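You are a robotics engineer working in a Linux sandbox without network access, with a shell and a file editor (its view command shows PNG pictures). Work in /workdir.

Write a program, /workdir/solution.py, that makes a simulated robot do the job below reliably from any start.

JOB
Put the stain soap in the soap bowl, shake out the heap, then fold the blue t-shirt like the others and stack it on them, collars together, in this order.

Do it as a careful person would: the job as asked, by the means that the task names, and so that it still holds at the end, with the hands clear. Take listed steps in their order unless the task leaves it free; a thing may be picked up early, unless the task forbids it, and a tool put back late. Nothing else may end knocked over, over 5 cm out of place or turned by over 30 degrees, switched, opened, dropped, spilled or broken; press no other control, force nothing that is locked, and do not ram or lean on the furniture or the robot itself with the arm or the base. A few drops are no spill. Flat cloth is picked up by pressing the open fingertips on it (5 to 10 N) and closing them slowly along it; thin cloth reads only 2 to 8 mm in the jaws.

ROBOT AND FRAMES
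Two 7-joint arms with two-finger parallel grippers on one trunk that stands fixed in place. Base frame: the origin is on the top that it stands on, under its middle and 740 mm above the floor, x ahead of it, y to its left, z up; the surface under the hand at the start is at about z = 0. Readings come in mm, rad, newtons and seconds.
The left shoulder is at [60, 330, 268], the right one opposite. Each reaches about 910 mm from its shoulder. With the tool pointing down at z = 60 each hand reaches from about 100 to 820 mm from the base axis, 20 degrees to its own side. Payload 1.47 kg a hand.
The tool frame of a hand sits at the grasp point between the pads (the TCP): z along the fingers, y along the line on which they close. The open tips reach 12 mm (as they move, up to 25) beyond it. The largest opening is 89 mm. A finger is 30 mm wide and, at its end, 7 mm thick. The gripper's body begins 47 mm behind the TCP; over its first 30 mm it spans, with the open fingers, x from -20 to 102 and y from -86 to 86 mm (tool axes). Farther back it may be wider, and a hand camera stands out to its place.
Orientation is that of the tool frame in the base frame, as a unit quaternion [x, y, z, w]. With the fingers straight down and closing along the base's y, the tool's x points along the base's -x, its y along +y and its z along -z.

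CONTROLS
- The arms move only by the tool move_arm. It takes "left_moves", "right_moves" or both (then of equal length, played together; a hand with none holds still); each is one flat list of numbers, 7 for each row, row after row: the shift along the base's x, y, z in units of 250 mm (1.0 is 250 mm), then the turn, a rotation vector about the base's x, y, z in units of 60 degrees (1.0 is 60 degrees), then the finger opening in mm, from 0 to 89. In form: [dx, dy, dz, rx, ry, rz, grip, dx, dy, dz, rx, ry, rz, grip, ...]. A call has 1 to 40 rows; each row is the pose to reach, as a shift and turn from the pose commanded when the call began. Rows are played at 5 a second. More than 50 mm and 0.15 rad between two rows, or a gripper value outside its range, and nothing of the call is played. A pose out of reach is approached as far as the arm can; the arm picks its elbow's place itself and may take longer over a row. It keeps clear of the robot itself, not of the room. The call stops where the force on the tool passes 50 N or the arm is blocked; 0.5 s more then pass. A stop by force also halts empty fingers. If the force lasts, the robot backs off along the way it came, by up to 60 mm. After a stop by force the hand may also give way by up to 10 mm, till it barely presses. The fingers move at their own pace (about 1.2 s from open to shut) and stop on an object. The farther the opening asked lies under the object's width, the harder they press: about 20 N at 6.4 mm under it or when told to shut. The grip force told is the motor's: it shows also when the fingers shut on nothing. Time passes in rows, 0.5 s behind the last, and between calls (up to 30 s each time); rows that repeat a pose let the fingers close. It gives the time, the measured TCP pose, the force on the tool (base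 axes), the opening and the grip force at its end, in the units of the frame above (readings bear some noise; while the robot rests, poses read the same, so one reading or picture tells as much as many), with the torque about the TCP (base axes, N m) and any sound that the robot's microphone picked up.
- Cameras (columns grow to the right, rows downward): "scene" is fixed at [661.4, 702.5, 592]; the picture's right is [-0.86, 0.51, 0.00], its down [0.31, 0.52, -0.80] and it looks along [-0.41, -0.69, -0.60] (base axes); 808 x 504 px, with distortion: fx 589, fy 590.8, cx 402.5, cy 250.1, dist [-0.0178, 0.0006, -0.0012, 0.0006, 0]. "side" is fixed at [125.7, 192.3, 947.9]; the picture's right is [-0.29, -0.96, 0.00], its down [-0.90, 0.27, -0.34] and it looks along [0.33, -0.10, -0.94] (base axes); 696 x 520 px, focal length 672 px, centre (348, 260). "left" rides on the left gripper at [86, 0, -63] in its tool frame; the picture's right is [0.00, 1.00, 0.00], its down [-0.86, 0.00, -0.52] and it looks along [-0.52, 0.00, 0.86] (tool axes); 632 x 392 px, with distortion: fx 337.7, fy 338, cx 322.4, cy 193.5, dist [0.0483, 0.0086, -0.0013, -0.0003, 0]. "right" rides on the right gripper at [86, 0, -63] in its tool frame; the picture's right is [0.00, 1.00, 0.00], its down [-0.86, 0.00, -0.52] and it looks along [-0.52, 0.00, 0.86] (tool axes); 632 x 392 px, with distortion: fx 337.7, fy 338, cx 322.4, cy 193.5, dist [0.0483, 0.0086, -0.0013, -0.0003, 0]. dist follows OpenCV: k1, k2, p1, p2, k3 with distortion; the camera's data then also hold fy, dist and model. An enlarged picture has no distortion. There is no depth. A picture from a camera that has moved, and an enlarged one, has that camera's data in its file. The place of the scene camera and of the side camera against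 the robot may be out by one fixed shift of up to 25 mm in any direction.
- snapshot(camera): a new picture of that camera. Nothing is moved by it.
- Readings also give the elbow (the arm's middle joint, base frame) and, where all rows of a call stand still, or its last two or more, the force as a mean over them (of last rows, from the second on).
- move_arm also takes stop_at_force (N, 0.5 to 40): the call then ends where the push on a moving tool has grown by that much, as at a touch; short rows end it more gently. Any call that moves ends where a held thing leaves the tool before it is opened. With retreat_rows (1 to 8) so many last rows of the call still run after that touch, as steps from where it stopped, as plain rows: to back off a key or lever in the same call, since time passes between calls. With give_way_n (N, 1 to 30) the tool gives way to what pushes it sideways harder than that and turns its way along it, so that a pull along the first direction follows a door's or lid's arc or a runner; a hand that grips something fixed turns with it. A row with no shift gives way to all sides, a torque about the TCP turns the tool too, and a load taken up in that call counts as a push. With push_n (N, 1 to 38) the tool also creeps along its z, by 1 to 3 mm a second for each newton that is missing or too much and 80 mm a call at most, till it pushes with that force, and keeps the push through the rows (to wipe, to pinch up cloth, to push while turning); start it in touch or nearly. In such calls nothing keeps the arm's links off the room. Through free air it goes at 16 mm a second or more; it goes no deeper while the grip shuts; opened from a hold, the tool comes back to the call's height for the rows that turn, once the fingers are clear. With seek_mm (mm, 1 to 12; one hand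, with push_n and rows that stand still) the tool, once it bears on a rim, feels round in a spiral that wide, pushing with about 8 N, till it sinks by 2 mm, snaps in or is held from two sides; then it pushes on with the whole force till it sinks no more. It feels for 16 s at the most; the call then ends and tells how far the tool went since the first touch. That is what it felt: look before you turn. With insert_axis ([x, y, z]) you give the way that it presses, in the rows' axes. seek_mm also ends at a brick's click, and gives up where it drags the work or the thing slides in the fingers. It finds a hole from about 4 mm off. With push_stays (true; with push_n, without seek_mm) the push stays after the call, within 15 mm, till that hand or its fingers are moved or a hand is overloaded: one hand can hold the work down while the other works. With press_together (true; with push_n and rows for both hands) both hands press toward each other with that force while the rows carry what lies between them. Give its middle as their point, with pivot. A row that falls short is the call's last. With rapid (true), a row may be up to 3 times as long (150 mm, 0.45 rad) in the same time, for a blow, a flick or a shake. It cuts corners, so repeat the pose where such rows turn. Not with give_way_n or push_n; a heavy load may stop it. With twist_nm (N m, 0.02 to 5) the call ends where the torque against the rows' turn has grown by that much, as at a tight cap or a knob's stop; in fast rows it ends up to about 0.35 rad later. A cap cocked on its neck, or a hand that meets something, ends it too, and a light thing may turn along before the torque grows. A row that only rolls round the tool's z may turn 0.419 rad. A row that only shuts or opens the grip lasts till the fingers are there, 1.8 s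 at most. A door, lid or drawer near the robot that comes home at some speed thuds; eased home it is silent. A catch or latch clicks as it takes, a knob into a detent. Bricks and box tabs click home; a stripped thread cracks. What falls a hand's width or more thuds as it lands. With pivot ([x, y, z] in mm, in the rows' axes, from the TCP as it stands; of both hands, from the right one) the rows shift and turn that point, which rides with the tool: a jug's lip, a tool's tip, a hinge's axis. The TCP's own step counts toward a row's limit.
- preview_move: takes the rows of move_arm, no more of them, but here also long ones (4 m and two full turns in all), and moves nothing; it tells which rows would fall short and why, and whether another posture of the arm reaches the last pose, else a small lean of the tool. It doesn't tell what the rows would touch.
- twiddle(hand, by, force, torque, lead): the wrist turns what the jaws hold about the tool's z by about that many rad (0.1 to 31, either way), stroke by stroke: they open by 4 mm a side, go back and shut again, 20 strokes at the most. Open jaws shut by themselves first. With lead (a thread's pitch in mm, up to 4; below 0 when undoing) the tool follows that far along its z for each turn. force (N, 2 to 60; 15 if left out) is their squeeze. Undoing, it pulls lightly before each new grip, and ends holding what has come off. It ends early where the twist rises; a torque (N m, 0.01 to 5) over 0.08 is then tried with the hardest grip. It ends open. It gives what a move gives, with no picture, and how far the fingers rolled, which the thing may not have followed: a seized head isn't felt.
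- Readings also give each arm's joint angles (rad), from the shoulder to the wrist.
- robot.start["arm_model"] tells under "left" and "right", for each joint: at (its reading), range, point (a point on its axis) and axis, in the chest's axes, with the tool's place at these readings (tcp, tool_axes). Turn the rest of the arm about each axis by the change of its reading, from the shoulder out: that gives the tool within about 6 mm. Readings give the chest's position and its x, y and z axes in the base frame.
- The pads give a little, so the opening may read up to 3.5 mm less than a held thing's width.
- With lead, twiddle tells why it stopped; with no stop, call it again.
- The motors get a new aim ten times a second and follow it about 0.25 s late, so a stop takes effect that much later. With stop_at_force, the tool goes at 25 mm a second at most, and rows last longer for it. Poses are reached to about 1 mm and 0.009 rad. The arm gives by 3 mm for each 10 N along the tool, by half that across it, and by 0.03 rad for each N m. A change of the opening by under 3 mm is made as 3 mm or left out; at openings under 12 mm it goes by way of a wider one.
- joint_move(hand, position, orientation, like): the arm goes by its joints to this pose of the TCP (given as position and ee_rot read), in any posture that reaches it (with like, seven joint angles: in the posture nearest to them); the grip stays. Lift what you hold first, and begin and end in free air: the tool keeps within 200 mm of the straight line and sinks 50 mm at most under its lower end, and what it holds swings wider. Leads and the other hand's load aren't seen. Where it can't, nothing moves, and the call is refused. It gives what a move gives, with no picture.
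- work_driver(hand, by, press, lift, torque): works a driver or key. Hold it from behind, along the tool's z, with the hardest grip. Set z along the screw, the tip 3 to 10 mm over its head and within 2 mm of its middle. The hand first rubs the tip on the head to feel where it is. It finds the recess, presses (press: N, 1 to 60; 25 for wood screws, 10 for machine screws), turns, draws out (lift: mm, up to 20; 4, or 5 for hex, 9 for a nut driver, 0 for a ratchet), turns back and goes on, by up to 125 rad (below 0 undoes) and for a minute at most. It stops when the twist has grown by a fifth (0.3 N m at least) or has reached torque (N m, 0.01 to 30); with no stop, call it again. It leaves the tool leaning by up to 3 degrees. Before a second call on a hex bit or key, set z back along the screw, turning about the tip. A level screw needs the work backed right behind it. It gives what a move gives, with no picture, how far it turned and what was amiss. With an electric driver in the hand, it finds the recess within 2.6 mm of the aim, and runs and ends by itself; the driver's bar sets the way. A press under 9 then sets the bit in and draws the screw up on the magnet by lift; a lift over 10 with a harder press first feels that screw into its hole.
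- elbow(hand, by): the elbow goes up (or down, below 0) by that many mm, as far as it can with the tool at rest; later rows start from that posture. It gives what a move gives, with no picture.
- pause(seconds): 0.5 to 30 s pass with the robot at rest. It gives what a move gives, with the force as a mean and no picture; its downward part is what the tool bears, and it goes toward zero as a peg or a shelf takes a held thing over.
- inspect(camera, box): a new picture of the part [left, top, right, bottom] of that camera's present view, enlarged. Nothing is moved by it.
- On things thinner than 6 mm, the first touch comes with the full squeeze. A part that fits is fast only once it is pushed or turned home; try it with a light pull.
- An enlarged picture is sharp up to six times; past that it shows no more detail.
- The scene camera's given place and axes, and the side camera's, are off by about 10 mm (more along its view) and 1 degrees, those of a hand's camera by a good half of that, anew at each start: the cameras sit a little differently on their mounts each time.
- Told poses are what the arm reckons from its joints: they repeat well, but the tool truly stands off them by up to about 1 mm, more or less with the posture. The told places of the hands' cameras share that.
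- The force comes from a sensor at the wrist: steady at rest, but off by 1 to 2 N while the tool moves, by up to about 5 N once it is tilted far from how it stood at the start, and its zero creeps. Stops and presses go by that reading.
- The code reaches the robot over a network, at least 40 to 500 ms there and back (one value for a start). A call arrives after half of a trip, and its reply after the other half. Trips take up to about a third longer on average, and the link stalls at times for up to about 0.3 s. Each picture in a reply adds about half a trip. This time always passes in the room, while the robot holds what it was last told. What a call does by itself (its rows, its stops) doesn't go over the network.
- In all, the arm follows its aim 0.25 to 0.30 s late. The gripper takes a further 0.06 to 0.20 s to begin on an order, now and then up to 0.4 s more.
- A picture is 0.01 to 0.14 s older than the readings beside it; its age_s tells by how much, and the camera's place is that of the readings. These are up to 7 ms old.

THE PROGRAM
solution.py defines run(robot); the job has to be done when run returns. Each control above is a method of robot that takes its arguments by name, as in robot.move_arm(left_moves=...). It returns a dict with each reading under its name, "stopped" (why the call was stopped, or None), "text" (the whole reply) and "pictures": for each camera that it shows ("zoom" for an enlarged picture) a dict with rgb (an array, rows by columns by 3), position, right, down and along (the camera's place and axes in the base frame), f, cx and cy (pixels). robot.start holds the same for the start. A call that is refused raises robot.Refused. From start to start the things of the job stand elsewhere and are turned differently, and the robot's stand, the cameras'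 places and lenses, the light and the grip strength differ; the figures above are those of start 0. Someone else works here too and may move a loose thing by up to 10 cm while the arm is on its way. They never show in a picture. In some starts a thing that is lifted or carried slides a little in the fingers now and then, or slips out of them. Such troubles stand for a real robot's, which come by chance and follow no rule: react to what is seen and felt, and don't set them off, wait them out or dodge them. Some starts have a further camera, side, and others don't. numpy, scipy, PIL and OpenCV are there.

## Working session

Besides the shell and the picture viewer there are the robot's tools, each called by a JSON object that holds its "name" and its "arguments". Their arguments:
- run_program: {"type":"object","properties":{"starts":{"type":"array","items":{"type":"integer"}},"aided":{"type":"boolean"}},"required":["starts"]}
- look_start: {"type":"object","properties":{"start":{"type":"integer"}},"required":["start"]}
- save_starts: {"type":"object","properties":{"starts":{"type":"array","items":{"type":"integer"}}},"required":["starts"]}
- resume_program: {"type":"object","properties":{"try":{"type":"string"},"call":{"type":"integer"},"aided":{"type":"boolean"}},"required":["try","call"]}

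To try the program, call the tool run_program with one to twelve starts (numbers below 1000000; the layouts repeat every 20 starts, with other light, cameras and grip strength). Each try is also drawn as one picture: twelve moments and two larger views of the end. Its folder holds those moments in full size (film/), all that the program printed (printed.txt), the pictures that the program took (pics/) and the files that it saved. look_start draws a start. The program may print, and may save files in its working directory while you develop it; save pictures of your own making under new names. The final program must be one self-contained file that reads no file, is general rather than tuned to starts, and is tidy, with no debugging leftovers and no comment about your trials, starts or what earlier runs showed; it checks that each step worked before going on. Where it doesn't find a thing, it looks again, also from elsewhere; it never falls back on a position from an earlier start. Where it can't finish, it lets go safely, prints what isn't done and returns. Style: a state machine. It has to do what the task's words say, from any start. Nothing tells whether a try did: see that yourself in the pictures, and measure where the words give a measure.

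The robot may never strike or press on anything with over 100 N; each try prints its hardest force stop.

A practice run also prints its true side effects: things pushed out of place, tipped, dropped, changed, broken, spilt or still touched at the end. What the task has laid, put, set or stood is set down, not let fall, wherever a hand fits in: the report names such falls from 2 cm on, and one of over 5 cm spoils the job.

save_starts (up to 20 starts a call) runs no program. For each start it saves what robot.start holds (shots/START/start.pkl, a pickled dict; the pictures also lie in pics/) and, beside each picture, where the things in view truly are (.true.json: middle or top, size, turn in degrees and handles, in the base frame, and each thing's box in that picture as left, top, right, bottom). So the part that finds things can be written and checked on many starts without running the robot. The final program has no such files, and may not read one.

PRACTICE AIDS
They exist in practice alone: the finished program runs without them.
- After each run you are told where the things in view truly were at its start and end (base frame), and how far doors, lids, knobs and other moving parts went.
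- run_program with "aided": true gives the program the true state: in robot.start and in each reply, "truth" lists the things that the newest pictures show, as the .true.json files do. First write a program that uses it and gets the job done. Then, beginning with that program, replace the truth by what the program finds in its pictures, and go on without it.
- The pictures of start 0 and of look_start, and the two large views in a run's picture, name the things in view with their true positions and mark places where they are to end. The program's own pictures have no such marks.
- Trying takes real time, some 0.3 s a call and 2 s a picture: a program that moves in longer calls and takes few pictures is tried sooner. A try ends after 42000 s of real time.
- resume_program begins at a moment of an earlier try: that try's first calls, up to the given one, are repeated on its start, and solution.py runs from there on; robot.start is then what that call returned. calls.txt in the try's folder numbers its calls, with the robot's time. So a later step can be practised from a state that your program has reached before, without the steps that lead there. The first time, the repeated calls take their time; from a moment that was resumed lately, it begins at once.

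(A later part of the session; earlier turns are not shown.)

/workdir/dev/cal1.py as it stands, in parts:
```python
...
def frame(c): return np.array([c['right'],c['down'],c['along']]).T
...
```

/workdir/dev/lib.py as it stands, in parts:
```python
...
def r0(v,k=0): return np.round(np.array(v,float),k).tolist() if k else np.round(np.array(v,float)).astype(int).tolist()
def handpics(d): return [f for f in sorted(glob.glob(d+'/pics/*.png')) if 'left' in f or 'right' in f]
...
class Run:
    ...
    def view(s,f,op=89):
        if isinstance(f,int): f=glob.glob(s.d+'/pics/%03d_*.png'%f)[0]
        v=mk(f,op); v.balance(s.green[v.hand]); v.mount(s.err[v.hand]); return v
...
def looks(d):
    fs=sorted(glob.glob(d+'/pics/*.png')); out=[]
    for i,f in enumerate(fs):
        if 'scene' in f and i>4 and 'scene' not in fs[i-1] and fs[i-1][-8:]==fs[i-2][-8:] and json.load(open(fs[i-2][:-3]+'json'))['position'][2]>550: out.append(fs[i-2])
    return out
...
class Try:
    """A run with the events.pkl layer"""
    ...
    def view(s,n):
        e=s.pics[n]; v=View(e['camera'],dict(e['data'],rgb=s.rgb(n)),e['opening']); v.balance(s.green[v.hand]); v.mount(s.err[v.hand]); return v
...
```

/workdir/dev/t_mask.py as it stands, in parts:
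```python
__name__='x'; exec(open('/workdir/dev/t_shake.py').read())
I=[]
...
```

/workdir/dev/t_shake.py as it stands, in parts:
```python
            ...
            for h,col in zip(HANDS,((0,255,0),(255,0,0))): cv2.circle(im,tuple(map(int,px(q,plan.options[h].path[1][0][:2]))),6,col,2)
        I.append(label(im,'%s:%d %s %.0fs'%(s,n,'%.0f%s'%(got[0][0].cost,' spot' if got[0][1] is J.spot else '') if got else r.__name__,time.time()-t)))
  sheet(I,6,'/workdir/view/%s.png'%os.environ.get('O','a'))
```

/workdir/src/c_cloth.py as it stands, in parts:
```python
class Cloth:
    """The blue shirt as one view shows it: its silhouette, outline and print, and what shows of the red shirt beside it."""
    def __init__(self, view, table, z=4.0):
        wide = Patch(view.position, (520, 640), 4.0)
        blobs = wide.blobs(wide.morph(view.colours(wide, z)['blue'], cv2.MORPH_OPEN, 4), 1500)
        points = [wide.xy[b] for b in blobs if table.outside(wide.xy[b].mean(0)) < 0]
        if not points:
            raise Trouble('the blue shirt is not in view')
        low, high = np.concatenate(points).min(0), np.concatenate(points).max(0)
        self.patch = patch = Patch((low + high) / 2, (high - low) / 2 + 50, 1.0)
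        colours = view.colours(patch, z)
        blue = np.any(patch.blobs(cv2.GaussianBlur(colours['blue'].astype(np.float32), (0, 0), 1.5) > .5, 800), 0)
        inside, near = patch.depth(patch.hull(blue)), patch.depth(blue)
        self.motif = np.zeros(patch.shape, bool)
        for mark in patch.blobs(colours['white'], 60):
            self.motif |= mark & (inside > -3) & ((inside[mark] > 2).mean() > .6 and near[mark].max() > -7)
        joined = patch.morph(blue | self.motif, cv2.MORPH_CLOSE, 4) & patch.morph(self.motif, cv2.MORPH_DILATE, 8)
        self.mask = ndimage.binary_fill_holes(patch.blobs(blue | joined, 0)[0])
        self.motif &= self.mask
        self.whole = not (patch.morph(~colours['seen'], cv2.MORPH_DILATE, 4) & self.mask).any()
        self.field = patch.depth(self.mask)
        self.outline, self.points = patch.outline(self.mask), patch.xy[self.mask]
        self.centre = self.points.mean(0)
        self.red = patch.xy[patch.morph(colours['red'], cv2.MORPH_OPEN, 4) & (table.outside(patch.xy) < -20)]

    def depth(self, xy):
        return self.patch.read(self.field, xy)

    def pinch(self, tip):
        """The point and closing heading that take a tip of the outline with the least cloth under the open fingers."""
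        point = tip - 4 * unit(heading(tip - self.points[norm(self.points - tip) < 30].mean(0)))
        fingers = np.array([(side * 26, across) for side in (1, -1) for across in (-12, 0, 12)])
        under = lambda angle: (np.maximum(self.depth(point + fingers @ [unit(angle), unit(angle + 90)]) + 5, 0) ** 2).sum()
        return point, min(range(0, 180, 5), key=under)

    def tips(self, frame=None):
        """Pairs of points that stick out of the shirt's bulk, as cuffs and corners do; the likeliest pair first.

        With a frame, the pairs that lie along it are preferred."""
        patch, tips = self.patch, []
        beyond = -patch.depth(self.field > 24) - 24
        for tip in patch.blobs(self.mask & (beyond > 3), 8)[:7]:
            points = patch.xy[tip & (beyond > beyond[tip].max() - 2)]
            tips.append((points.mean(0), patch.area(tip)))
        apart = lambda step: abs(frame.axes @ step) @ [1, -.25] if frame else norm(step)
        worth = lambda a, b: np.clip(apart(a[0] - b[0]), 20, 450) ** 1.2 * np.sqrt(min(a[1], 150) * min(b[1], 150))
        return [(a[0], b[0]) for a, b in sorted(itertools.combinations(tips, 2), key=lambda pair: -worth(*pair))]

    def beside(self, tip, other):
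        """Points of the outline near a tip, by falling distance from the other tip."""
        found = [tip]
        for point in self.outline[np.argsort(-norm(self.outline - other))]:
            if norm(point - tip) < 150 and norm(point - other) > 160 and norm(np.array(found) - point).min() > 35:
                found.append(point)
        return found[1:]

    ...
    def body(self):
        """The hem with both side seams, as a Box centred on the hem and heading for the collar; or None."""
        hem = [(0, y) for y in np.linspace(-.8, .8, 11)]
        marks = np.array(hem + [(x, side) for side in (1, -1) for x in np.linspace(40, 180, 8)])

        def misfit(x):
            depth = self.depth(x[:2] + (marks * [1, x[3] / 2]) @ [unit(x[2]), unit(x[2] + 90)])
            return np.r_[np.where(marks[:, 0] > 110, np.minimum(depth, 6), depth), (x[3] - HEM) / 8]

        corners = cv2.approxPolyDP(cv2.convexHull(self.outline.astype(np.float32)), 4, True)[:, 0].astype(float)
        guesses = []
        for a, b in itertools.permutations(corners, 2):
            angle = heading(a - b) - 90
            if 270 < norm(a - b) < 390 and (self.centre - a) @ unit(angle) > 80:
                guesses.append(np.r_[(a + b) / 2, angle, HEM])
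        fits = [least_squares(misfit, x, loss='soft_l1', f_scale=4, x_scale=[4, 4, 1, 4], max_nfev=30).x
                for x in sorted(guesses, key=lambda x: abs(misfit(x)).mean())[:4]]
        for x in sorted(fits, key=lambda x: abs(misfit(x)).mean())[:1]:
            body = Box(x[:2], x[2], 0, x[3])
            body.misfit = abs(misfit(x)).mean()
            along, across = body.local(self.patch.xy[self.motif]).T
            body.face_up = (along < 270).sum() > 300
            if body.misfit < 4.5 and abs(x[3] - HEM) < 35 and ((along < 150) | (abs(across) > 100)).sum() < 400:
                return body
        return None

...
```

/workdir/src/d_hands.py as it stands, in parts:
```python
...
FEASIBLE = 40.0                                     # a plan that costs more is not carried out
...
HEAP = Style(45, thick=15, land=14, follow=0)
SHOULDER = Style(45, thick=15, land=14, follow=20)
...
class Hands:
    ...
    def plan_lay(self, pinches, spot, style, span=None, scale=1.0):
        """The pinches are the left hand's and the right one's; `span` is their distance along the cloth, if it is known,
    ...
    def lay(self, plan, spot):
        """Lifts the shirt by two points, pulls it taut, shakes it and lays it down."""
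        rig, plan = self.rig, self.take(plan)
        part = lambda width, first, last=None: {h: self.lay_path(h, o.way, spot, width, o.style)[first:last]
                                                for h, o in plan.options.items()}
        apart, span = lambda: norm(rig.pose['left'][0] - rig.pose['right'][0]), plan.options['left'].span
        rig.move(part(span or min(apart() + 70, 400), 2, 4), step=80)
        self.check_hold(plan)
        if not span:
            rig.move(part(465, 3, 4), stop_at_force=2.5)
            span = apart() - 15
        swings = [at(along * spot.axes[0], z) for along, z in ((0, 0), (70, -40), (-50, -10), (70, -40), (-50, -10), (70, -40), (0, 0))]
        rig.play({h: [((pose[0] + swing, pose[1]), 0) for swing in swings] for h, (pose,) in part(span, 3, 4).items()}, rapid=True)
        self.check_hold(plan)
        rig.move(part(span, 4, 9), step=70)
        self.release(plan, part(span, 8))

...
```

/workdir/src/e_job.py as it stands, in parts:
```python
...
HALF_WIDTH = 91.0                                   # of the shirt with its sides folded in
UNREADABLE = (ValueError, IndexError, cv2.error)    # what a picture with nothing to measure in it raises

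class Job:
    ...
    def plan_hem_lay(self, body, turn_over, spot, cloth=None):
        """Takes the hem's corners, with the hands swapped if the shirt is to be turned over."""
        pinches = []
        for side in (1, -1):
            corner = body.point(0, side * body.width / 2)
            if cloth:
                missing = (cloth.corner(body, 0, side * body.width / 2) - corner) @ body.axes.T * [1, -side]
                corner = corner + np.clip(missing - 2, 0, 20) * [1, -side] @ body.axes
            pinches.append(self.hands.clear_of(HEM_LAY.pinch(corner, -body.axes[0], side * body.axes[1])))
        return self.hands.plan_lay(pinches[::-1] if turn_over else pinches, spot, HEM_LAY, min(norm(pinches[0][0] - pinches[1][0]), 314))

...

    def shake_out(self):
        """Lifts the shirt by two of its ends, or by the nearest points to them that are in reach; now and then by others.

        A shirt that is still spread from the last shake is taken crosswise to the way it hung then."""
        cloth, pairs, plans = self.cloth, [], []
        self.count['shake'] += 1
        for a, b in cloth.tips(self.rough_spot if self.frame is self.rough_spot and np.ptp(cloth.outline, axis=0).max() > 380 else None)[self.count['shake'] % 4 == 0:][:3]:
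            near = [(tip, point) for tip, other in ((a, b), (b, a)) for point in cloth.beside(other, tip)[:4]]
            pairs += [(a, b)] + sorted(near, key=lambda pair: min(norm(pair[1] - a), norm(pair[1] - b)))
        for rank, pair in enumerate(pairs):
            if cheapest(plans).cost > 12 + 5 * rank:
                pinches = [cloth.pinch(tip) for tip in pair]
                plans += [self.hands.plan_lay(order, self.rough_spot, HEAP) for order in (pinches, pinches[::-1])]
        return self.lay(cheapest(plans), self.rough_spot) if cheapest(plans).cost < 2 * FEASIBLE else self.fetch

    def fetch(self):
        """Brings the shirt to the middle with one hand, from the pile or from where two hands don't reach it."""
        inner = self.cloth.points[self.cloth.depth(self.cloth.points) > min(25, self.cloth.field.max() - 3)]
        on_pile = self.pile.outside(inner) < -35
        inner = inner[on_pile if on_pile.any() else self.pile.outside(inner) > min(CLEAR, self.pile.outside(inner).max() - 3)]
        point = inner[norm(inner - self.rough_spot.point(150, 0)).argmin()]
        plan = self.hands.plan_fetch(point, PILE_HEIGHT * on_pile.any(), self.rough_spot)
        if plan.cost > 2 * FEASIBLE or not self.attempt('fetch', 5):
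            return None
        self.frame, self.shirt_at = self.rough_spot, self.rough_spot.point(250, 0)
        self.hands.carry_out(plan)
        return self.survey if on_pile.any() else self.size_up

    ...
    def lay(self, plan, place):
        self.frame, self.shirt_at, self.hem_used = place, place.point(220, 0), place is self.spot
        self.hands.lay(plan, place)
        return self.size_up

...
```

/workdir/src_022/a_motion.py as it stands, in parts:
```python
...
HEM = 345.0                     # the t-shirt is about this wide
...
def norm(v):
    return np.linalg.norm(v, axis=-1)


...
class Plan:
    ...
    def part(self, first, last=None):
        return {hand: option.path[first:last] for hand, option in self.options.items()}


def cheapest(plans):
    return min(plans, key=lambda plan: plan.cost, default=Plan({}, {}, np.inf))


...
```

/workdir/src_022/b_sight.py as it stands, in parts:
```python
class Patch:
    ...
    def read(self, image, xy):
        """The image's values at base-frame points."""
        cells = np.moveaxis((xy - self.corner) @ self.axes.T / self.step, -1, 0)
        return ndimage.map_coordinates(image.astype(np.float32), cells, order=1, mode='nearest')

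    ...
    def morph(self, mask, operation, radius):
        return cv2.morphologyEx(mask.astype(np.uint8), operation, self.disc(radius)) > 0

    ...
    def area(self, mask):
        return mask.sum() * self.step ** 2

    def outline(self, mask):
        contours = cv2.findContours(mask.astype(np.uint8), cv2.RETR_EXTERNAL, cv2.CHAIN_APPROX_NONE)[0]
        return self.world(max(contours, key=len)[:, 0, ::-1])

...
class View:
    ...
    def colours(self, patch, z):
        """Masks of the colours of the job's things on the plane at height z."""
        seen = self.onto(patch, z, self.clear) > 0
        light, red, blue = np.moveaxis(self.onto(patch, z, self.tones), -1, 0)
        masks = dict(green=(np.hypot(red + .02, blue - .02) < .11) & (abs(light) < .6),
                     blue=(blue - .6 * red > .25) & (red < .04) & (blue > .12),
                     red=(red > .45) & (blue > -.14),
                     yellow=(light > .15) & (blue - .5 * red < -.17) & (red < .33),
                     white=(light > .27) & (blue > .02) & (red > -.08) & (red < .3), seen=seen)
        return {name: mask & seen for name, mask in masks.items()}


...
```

View /workdir/view/a.png

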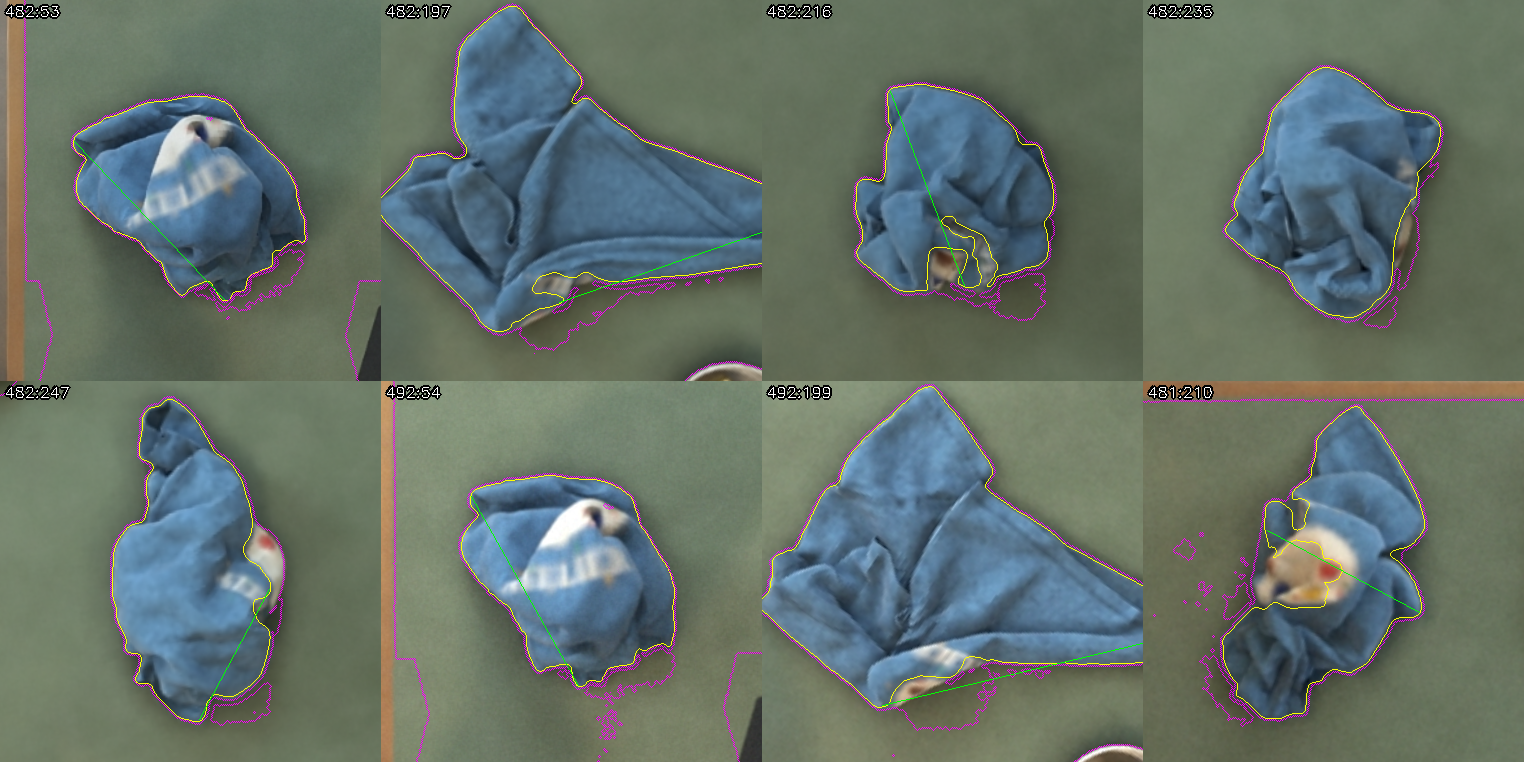

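```bash
cd /workdir; cat > dev/edit.py <<'E'
def edit(p,*pairs):
    s=open(p).read()
    for a,b in pairs:
        assert s.count(a)==1,(a,s.count(a)); s=s.replace(a,b)
    open(p,'w').write(s)
E
python - <<'E'
exec(open('dev/edit.py').read())
edit('src/b_sight.py',("(red > -.08) & (red < .3), seen=seen)","(red > -.08) & (red < .3), lit=light > -.5, seen=seen)"))
edit('src/c_cloth.py',('''        self.whole = not''','''        self.shaded_motif = patch.morph((inside > 0) & colours['lit'] & ~colours['green'], cv2.MORPH_OPEN, 3) & ~self.mask
        self.whole = not'''),
('''        beyond = -patch.depth(self.field > 24) - 24
''','''        beyond = -patch.depth(patch.depth(ndimage.binary_fill_holes(self.mask | self.shaded_motif)) > 24) - 24
'''),
('''            tips.append((points.mean(0), patch.area(tip)))
''','''            tips.append((points.mean(0), patch.area(tip)))
        ends = max(itertools.combinations(self.hull, 2), key=lambda pair: norm(pair[0] - pair[1]))
        tips += [(end, 25) for end in ends if all(norm(end - tip) > 40 for tip, _ in tips)]
'''),
('''        self.centre = self.points.mean(0)
''','''        self.centre = self.points.mean(0)
        self.hull = cv2.approxPolyDP(cv2.convexHull(self.outline.astype(np.float32)), 4, True)[:, 0].astype(float)
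'''),
('''        corners = cv2.approxPolyDP(cv2.convexHull(self.outline.astype(np.float32)), 4, True)[:, 0].astype(float)
        guesses = []
        for a, b in itertools.permutations(corners, 2):
''','''        guesses = []
        for a, b in itertools.permutations(self.hull, 2):
'''),
('''    def beside(self, tip, other):''','''    def like_hem(self, a, b):
        """Whether a straight edge of the hem's length runs between two tips."""
        return HEM - 70 < norm(a - b) < HEM + 25 and abs(self.depth(np.linspace(a, b, 12))).max() < 20

    def beside(self, tip, other):'''))
s=open('src/e_job.py').read(); a=s.index('    def shake_out(self):'); b=s.index('    def fetch(self):')
s=s[:a]+'''    def shake_out(self):
        """Lifts the shirt by two of its ends, or by the nearest points to them that are in reach; now and then by others.

        A shirt that is spread from the last shake is taken crosswise to the way it hung, and by its hem if that shows."""
        cloth, pairs, plans = self.cloth, [], []
        self.count['shake'] += 1
        spread = self.frame is self.rough_spot and len(cloth.points) > SPREAD
        tips = cloth.tips(self.rough_spot if spread else None)
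        for pair in tips[:3]:
            if spread and cloth.like_hem(*pair):
                plan = self.plan_shake(pair, self.spot, SHOULDER)
                if plan.cost < FEASIBLE:
                    return self.lay(plan, self.spot)
        for a, b in tips[self.count['shake'] % 4 == 0:][:3]:
            near = [(tip, point) for tip, other in ((a, b), (b, a)) for point in cloth.beside(other, tip)[:4]]
            pairs += [(a, b)] + sorted(near, key=lambda pair: min(norm(pair[1] - a), norm(pair[1] - b)))
        for rank, pair in enumerate(pairs):
            if cheapest(plans).cost > 12 + 5 * rank:
                plans.append(self.plan_shake(pair, self.rough_spot, HEAP))
        return self.lay(cheapest(plans), self.rough_spot) if cheapest(plans).cost < 2 * FEASIBLE else self.fetch

    def plan_shake(self, tips, place, style):
        pinches = [self.cloth.pinch(tip) for tip in tips]
        return cheapest(self.hands.plan_lay(order, place, style) for order in (pinches, pinches[::-1]))

'''+s[b:]
s=s.replace("UNREADABLE =","SPREAD = 75000                                      # the least area of a shirt that is no longer a heap\nUNREADABLE =")
open('src/e_job.py','w').write(s)
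edit('dev/t_shake.py',("'%s:%d %s %.0fs'%(s,n,","'%s:%d %s %.0f'%(s,n,"),("time.time()-t)))","len(c.points)/1000)))"))
E
cat > dev/t_all.sh <<'E'
O=a python dev/t_shake.py 492:178p,199,220,240,282,322,362,403,422,442 481:210,229,250,271,312 & O=b python dev/t_shake.py 482:176p,197,216,235,247,265,286,370p,390,430 462:197,216,236; wait; python -c "
import cv2,numpy as np; cv2.imwrite('view/a.png',np.vstack([cv2.imread('view/%s.png'%k) for k in 'ab']))"
E
sh dev/t_all.sh
```

```text
482 spot [400, -220, 90] rough [280, -70, 10]
462 spot [400, -220, 90] rough [280, -70, 10]
492 spot [420, -210, 90] rough [280, -70, 10]
481 spot [190, 20, 30] rough [270, 260, -20]
```

View /workdir/view/a.png

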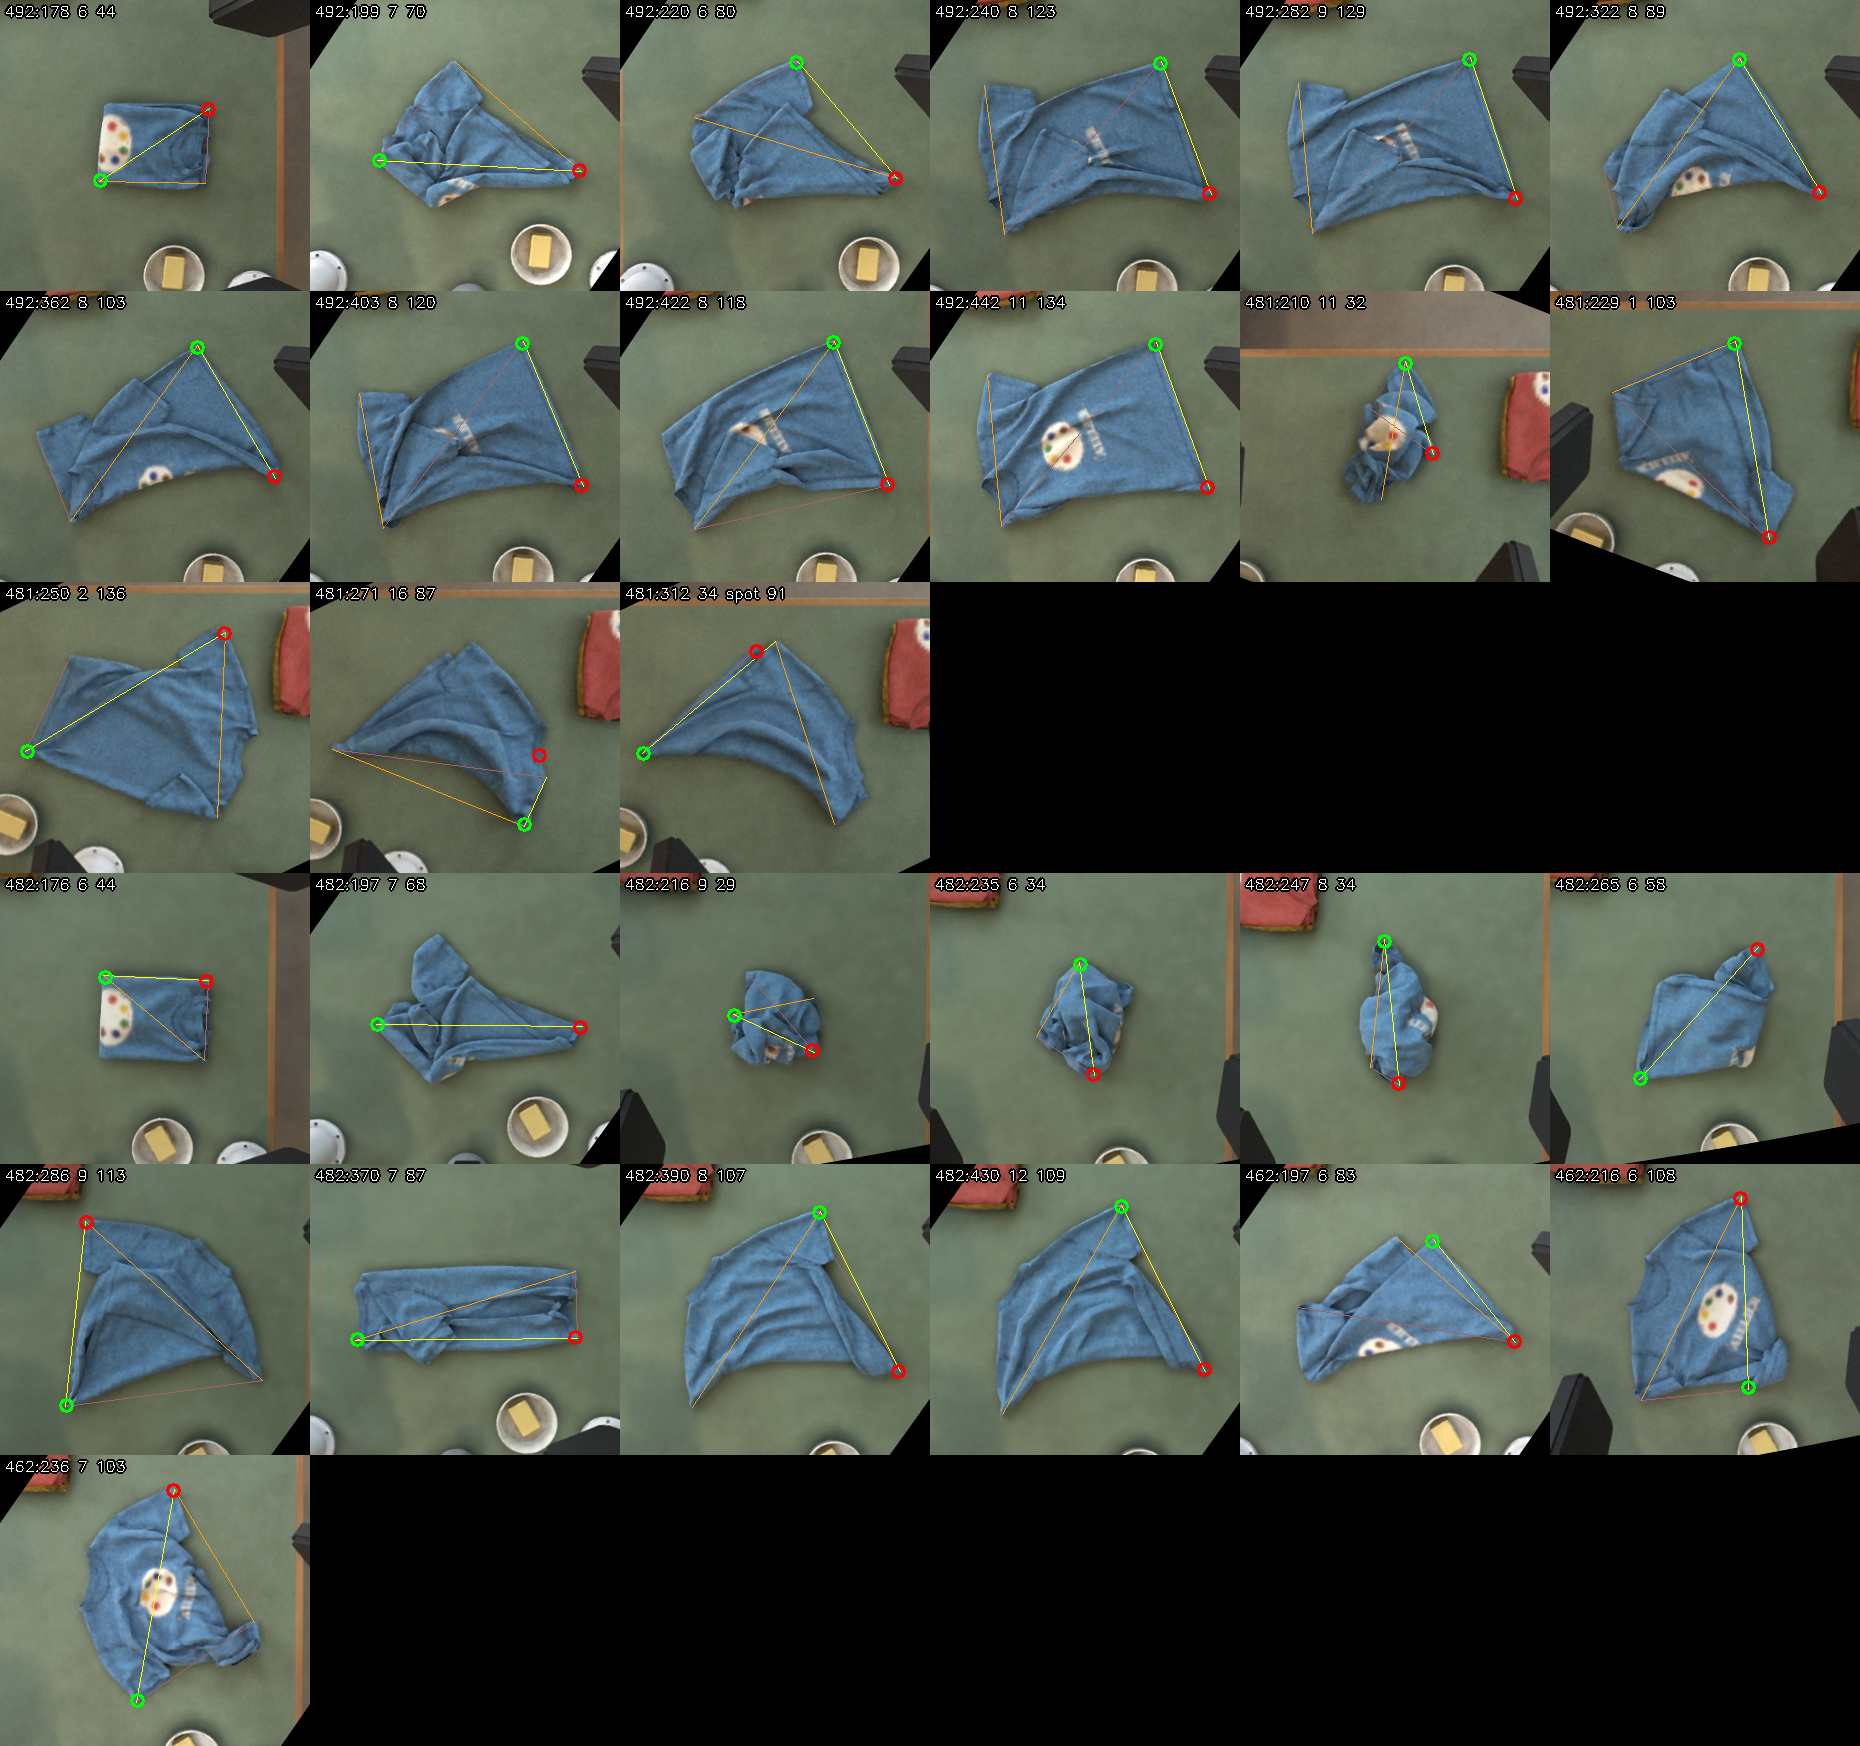

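```bash
cd /workdir; python - <<'E'
exec(open('dev/edit.py').read())
edit('src/b_sight.py',("(red < .3), lit=light > -.5, seen=seen)","(red < .3),\n                     warm=(light > -.5) & (red > .05), seen=seen)"))
edit('src/c_cloth.py',("patch.morph((inside > 0) & colours['lit'] & ~colours['green'], cv2.MORPH_OPEN, 3) & ~self.mask","(inside > 0) & patch.morph(colours['warm'] & ~colours['green'], cv2.MORPH_DILATE, 3)"),
('''        ends = max(itertools.combinations(self.hull, 2), key=lambda pair: norm(pair[0] - pair[1]))
        tips += [(end, 25) for end in ends if all(norm(end - tip) > 40 for tip, _ in tips)]
        apart = lambda step: abs(frame.axes @ step) @ [1, -.25] if frame else norm(step)
''','''        apart = lambda step: abs(frame.axes @ step) @ [1, -.25] if frame else norm(step)
        ends = max(itertools.combinations(self.hull, 2), key=lambda pair: apart(pair[0] - pair[1]))
        tips += [(end, 25) for end in ends if all(norm(end - tip) > 40 for tip, _ in tips)]
'''))
edit('src/e_job.py',("SPREAD = 75000 ","SPREAD = 50000 "),("self.plan_shake(pair, self.spot, SHOULDER)","self.plan_shake(pair, self.spot, SHOULDER, HEM_SPAN)"),
("def plan_shake(self, tips, place, style):","def plan_shake(self, tips, place, style, span=None):"),("plan_lay(order, place, style) for","plan_lay(order, place, style, span) for"),
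("pinches[1][0]), 314))","pinches[1][0]), HEM_SPAN))"),("SPREAD = 5","HEM_SPAN = 314.0                                    # between the hands that hold the hem taut\nSPREAD = 5"))
edit('src/d_hands.py',("part(span or min(apart() + 70, 400), 2, 4)","part(span or np.clip(apart() - 25, min(apart() + 70, 290), 400), 2, 4)"))
E
sh dev/t_all.sh
```

```text
482 spot [400, -220, 90] rough [280, -70, 10]
462 spot [400, -220, 90] rough [280, -70, 10]
492 spot [420, -210, 90] rough [280, -70, 10]
481 spot [190, 20, 30] rough [270, 260, -20]
```

View /workdir/view/a.png

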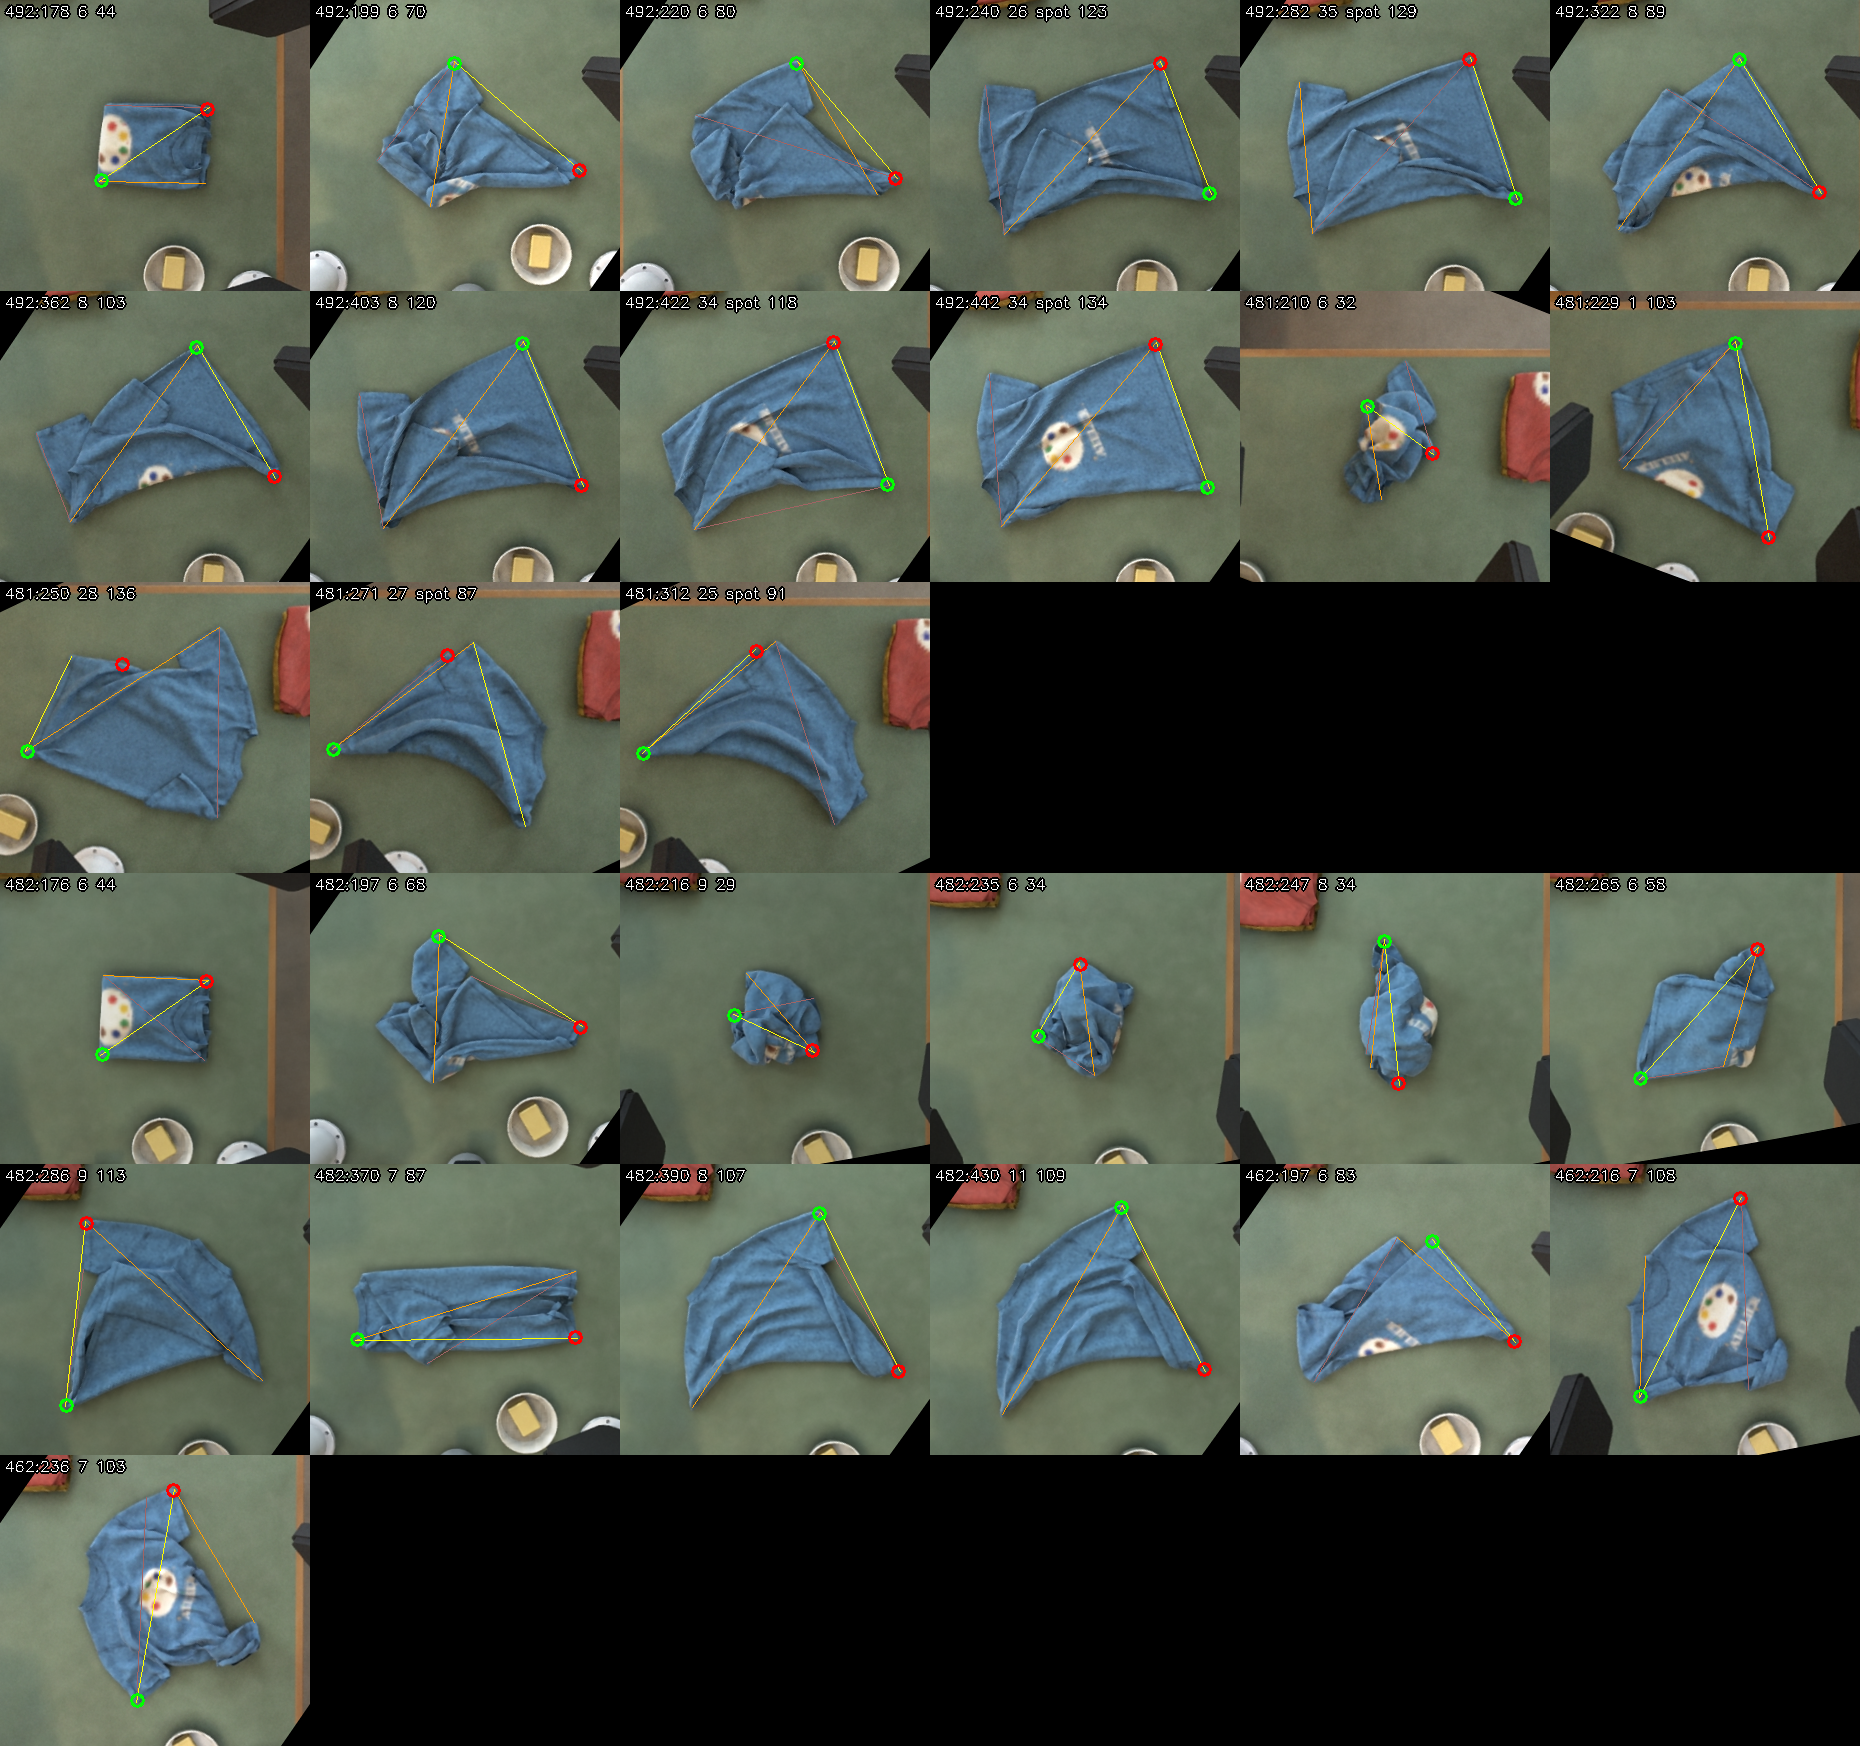

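```bash
cd /workdir; cat > dev/t_first.py <<'E'
exec(open('/workdir/dev/lib.py').read())
O=dict(globals()); exec(open('/workdir/src_022/c_cloth.py').read(),O); part=int(sys.argv[1]); n=0
for i,d in enumerate(sorted(glob.glob('/workdir/runs/01[89]_*')+glob.glob('/workdir/runs/02[0-3]_*'))):
    if i%2!=part: continue
    if os.path.exists(d+'/events.pkl'): T=Try(d); table=T.table; v=T.view(T.looks[0]['n'])
    else:
        R=Run(d,slice(2,12)); table=R.table
        v=next(v for v in map(R.view,handpics(d)[12:]) if abs(v.position[2]-450)<8 or abs(v.position[2]-380)<8)
    a,b=O['Cloth'](v,table).tips(),Cloth(v,table).tips(); n+=1
    same=lambda p,q:min(max(norm(p[0]-q[0]),norm(p[1]-q[1])),max(norm(p[0]-q[1]),norm(p[1]-q[0])))
    if same(a[0],b[0])>2: print(d[-12:],'first differs',r0(a[0]),r0(b[0]))
    else: print('%d'%norm(b[0][0]-b[0][1]),end=' ')
print('\n',n,'checked')
E
python dev/t_first.py 0 > view/w0.txt 2>&1 & python dev/t_first.py 1; wait; cat view/w0.txt
```

```text
018_start301 first differs [[478, 379], [647, 242]] [[647, 242], [407, 309]]
217 218 218 217 217 218 019_start324 first differs [[573, 198], [686, 13]] [[574, 197], [686, 10]]
217 019_start332 first differs [[297, 195], [486, 303]] [[486, 303], [337, 104]]
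217 217 216 217 216 218 020_start356 first differs [[539, 378], [686, 218]] [[539, 378], [686, 214]]
216 218 217 021_start375 first differs [[483, 59], [643, -87]] [[643, -87], [410, -13]]
217 021_start412 first differs [[296, 195], [486, 302]] [[486, 302], [336, 104]]
021_start452 first differs [[486, 302], [296, 194]] [[486, 302], [336, 103]]
018_start300 first differs [[630, 107], [447, 224]] [[630, 107], [384, 147]]
018_start302 first differs [[314, 181], [472, 331]] [[472, 331], [374, 102]]
217 218 216 018_start316 first differs [[539, 378], [686, 219]] [[539, 378], [686, 216]]
218 220 019_start326 first differs [[550, 201], [689, 36]] [[550, 201], [690, 33]]
217 019_start333 first differs [[451, 45], [615, -97]] [[615, -97], [379, -24]]
217 217 218 217 217 217 020_start362 first differs [[315, 181], [472, 331]] [[472, 331], [375, 102]]
247 217 218 021_start382 first differs [[314, 181], [472, 331]] [[472, 331], [374, 101]]
021_start402 first differs [[315, 180], [471, 330]] [[471, 330], [374, 100]]
217 216 217 Traceback (most recent call last):
  File "/workdir/dev/t_first.py", line 8, in <module>
    v=next(v for v in map(R.view,handpics(d)[12:]) if abs(v.position[2]-450)<8 or abs(v.position[2]-380)<8)
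StopIterationTraceback (most recent call last):
  File "/workdir/dev/t_first.py", line 8, in <module>
    v=next(v for v in map(R.view,handpics(d)[12:]) if abs(v.position[2]-450)<8 or abs(v.position[2]-380)<8)
StopIteration
```

```bash
cd /workdir; cat src/dev_log.py; cat src/v020.py
```

```text
# ---- development only
import os, time, traceback, json, pickle
START = int(os.getcwd().split('start')[-1].split('_')[0]) if '_start' in os.getcwd() else int(os.environ.get('START', 0))
LOG = open('log.txt', 'a') if '_start' in os.getcwd() else None
T0 = time.time(); EV = []; CAP = 6000
def log(*a): print(*a, file=LOG, flush=True)
def r0(v): return np.round(np.array(v, float)).astype(int).tolist()
def event(kind, **kw):
    EV.append(dict(kind=kind, **kw))
    if LOG: pickle.dump(EV, open('events.pkl', 'wb'))
def box(b): return b and [round(float(v), 1) for v in (*b.centre, b.angle, b.length, b.width)]
class Spy:
    def __init__(s, robot):
        s.r = robot; s.start = s.last = robot.start; s.Refused = robot.Refused; s.n = 0; s.truth = {}; s.note(robot.start); s.state = s.tag = ''
    def note(s, L):
        for t in L.get('truth') or []: s.truth[t['name']] = t
    def __getattr__(s, name):
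        def call(**kw):
            t = time.time(); s.n += 1
            try: L = getattr(s.r, name)(**kw)
            except s.Refused as e: log(' ', s.n, name, 'REFUSED', e); raise
            if name == 'preview_move':
                log('  preview', L['text'][:300].replace('\n', ' ')); return L
            s.note(L); head = '  %d %s t %.1f real %.0f' % (s.n, name, L.get('time_s', 0), time.time() - t)
            if name in ('snapshot', 'inspect'):
                b = [x for x in L.get('truth') or [] if 'blue' in x['name']]; cam = kw['camera']; p = L['pictures'][cam]
                if LOG:
                    cv2.imwrite('v%03d.png' % s.n, np.ascontiguousarray(p['rgb'][..., ::-1]))
                    log(head, cam, s.tag, {k: (b[0].get(k) if k in ('lies_open', 'top_z') else r0(b[0].get(k, 0))) for k in ('own_corners', 'neck', 'lies_open', 'top_z')} if b else '')
                event('pic', n=s.n, camera=cam, state=s.state, tag=s.tag, opening=s.last.get(cam + '_opening'), data={k: v for k, v in p.items() if k != 'rgb'}, truth=L.get('truth'))
            else:
                s.last = L; hs = [h for h in HANDS if h + '_moves' in kw or kw.get('hand') == h] or HANDS
                n = len(kw.get(hs[0] + '_moves', [])) // 7
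                odd = [l for l in L['text'].split('\n') if any(w in l for w in ('reach', 'meet', 'short', 'sound', 'thud'))]
                if LOG: log(head, n or '', {k: v for k, v in kw.items() if k in ('push_n', 'stop_at_force', 'rapid')} or '', *['%s %s %s %s' % (h[0].upper(), r0(L[h + '_position']), L[h + '_opening'], L[h + '_force']) for h in hs], L['stopped'] or '', odd or '', '| q', *[np.round(L[h + '_joint angles'], 1).tolist() for h in hs])
            return L
        return call
    def thing(s, name): return [t for k, t in s.truth.items() if name in k][0]
    def extra(s, tag, *cameras):
        s.tag = tag
        for c in cameras: s.snapshot(camera=c)
        s.tag = ''
def hook(obj, name, before=None, after=None):
    f = getattr(obj, name)
    def g(*a, **k):
        if before: before(*a, **k)
        r = f(*a, **k)
        if after: after(r, *a, **k)
        return r
    g.__name__ = name; setattr(obj, name, g)
STATES = 'survey put_soap check_soap size_up shake_out turn_round fetch lay_flat fold_side check_sides fold_half check_packet stack check_stack pat'.split()
def instrument(J, R):
    def enter(name):
        def f():
            R.state = name; log('STATE', name, 'n', R.n, 't', R.last.get('time_s'), 'real %.0f' % (time.time() - T0), time.strftime('%H:%M:%S'))
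            if time.time() - T0 > CAP and name in ('shake_out', 'fetch', 'turn_round'): raise TimeoutError
        return f
    for name in STATES: hook(J, name, enter(name))
    def surveyed(r):
        e = J.eyes; event('calib', green=e.green, errors=e.errors, table=box(e.table), bowl=J.bowl, pile=box(J.pile), soap=box(J.soap))
        log('found bowl', J.bowl, 'soap', box(J.soap), 'pile', box(J.pile), 'table', box(e.table))
    hook(J, 'survey', after=surveyed)
    hook(J, 'choose_spots', after=lambda r: (log('spot', box(J.spot), box(J.rough_spot)), event('spot', box=box(J.spot), rough=box(J.rough_spot))))
    hook(J, 'look', after=lambda c, *a, **k: event('look', n=R.n, state=R.state, frame=box(J.frame), z=a[0] if a else 4))
    hook(J, 'let_go', lambda: log('let_go'))
    def taking(plan, *a):
        if R.state == 'pat': return log('pat cost %.1f' % plan.cost, plan.hands, [len(o.path) // 3 for o in plan.options.values()])
        log('take cost %.1f' % plan.cost, {h: (r0(o.path[1][0]), r0(heading(o.path[1][1].apply([1, 0, 0]))), r0(np.degrees(np.arccos(min(1, -o.path[1][1].apply([0, 0, 1])[2])))), '->', r0(o.path[-3][0]), r0(getattr(o, 'x', [])), getattr(o, 'skew', '')) for h, o in plan.options.items()})
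        event('take', n=R.n, state=R.state, paths={h: [(p[0], p[1].as_quat()) for p in o.path] for h, o in plan.options.items()}, styles=[vars(o.style).copy() for o in plan.options.values()], cost=plan.cost, pile=box(J.pile), shape=box(J.shape))
    hook(J.rig, 'begin', after=taking)
    hook(J, 'excess', after=lambda r, *a: (log('MEASURE', R.state, box(J.shape), 'out %.0f' % J.shape.outside(J.cloth.outline).max(), 'excess %.0f' % r, 'pile', box(J.pile), 'rel', r0(J.pile.local(J.shape.centre))), event('measure', n=R.n, state=R.state, shape=box(J.shape), pile=box(J.pile), excess=r)))
    hook(J.hands, 'release', lambda plan, ends: event('release', n=R.n, ends={h: [(p[0], p[1].as_quat()) for p in path] for h, path in ends.items()}))
def run(robot):
    R = Spy(robot); J = Job(R); instrument(J, R); vary(J, R)
    try: J.run()
    except TimeoutError: log('CAP'); print('cap')
    except Exception: log(traceback.format_exc()); print('crash')
    log('END', R.last.get('time_s'), 'real %.0f' % (time.time() - T0))
def vary(J, R):
    global CAP, PAT_DEPTH
    CAP = 11000
    rig = J.rig
    if (START // 20 + START) % 2: PAT_DEPTH = 3.0
    log('PAT_DEPTH', PAT_DEPTH)
    def pair(tag, xy, height):
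        R.tag = tag
        try:
            hand = J.eyes.above(xy, height).hand; base = at(rig.arms[hand].base, 0); p, t = rig.pose[hand]
            spin = Rot.from_rotvec([0, 0, SIDE[hand] * .24 * height / max(norm((p - base)[:2]), 300)])
            rig.move({hand: [(base + spin.apply(p - base), spin * t)]}); J.eyes.shoot(hand); rig.move({hand: [(p, t)]})
        except Trouble as e: log('pair trouble', e)
        R.tag = ''
    def last(r):
        if r is not None: return
        pair('end', J.pile.centre, 380)
        try: J.pat()
        except Trouble as e: log('pat trouble', e); J.let_go()
        pair('pat', J.pile.centre, 380)
    hook(J, 'check_stack', after=last)
```

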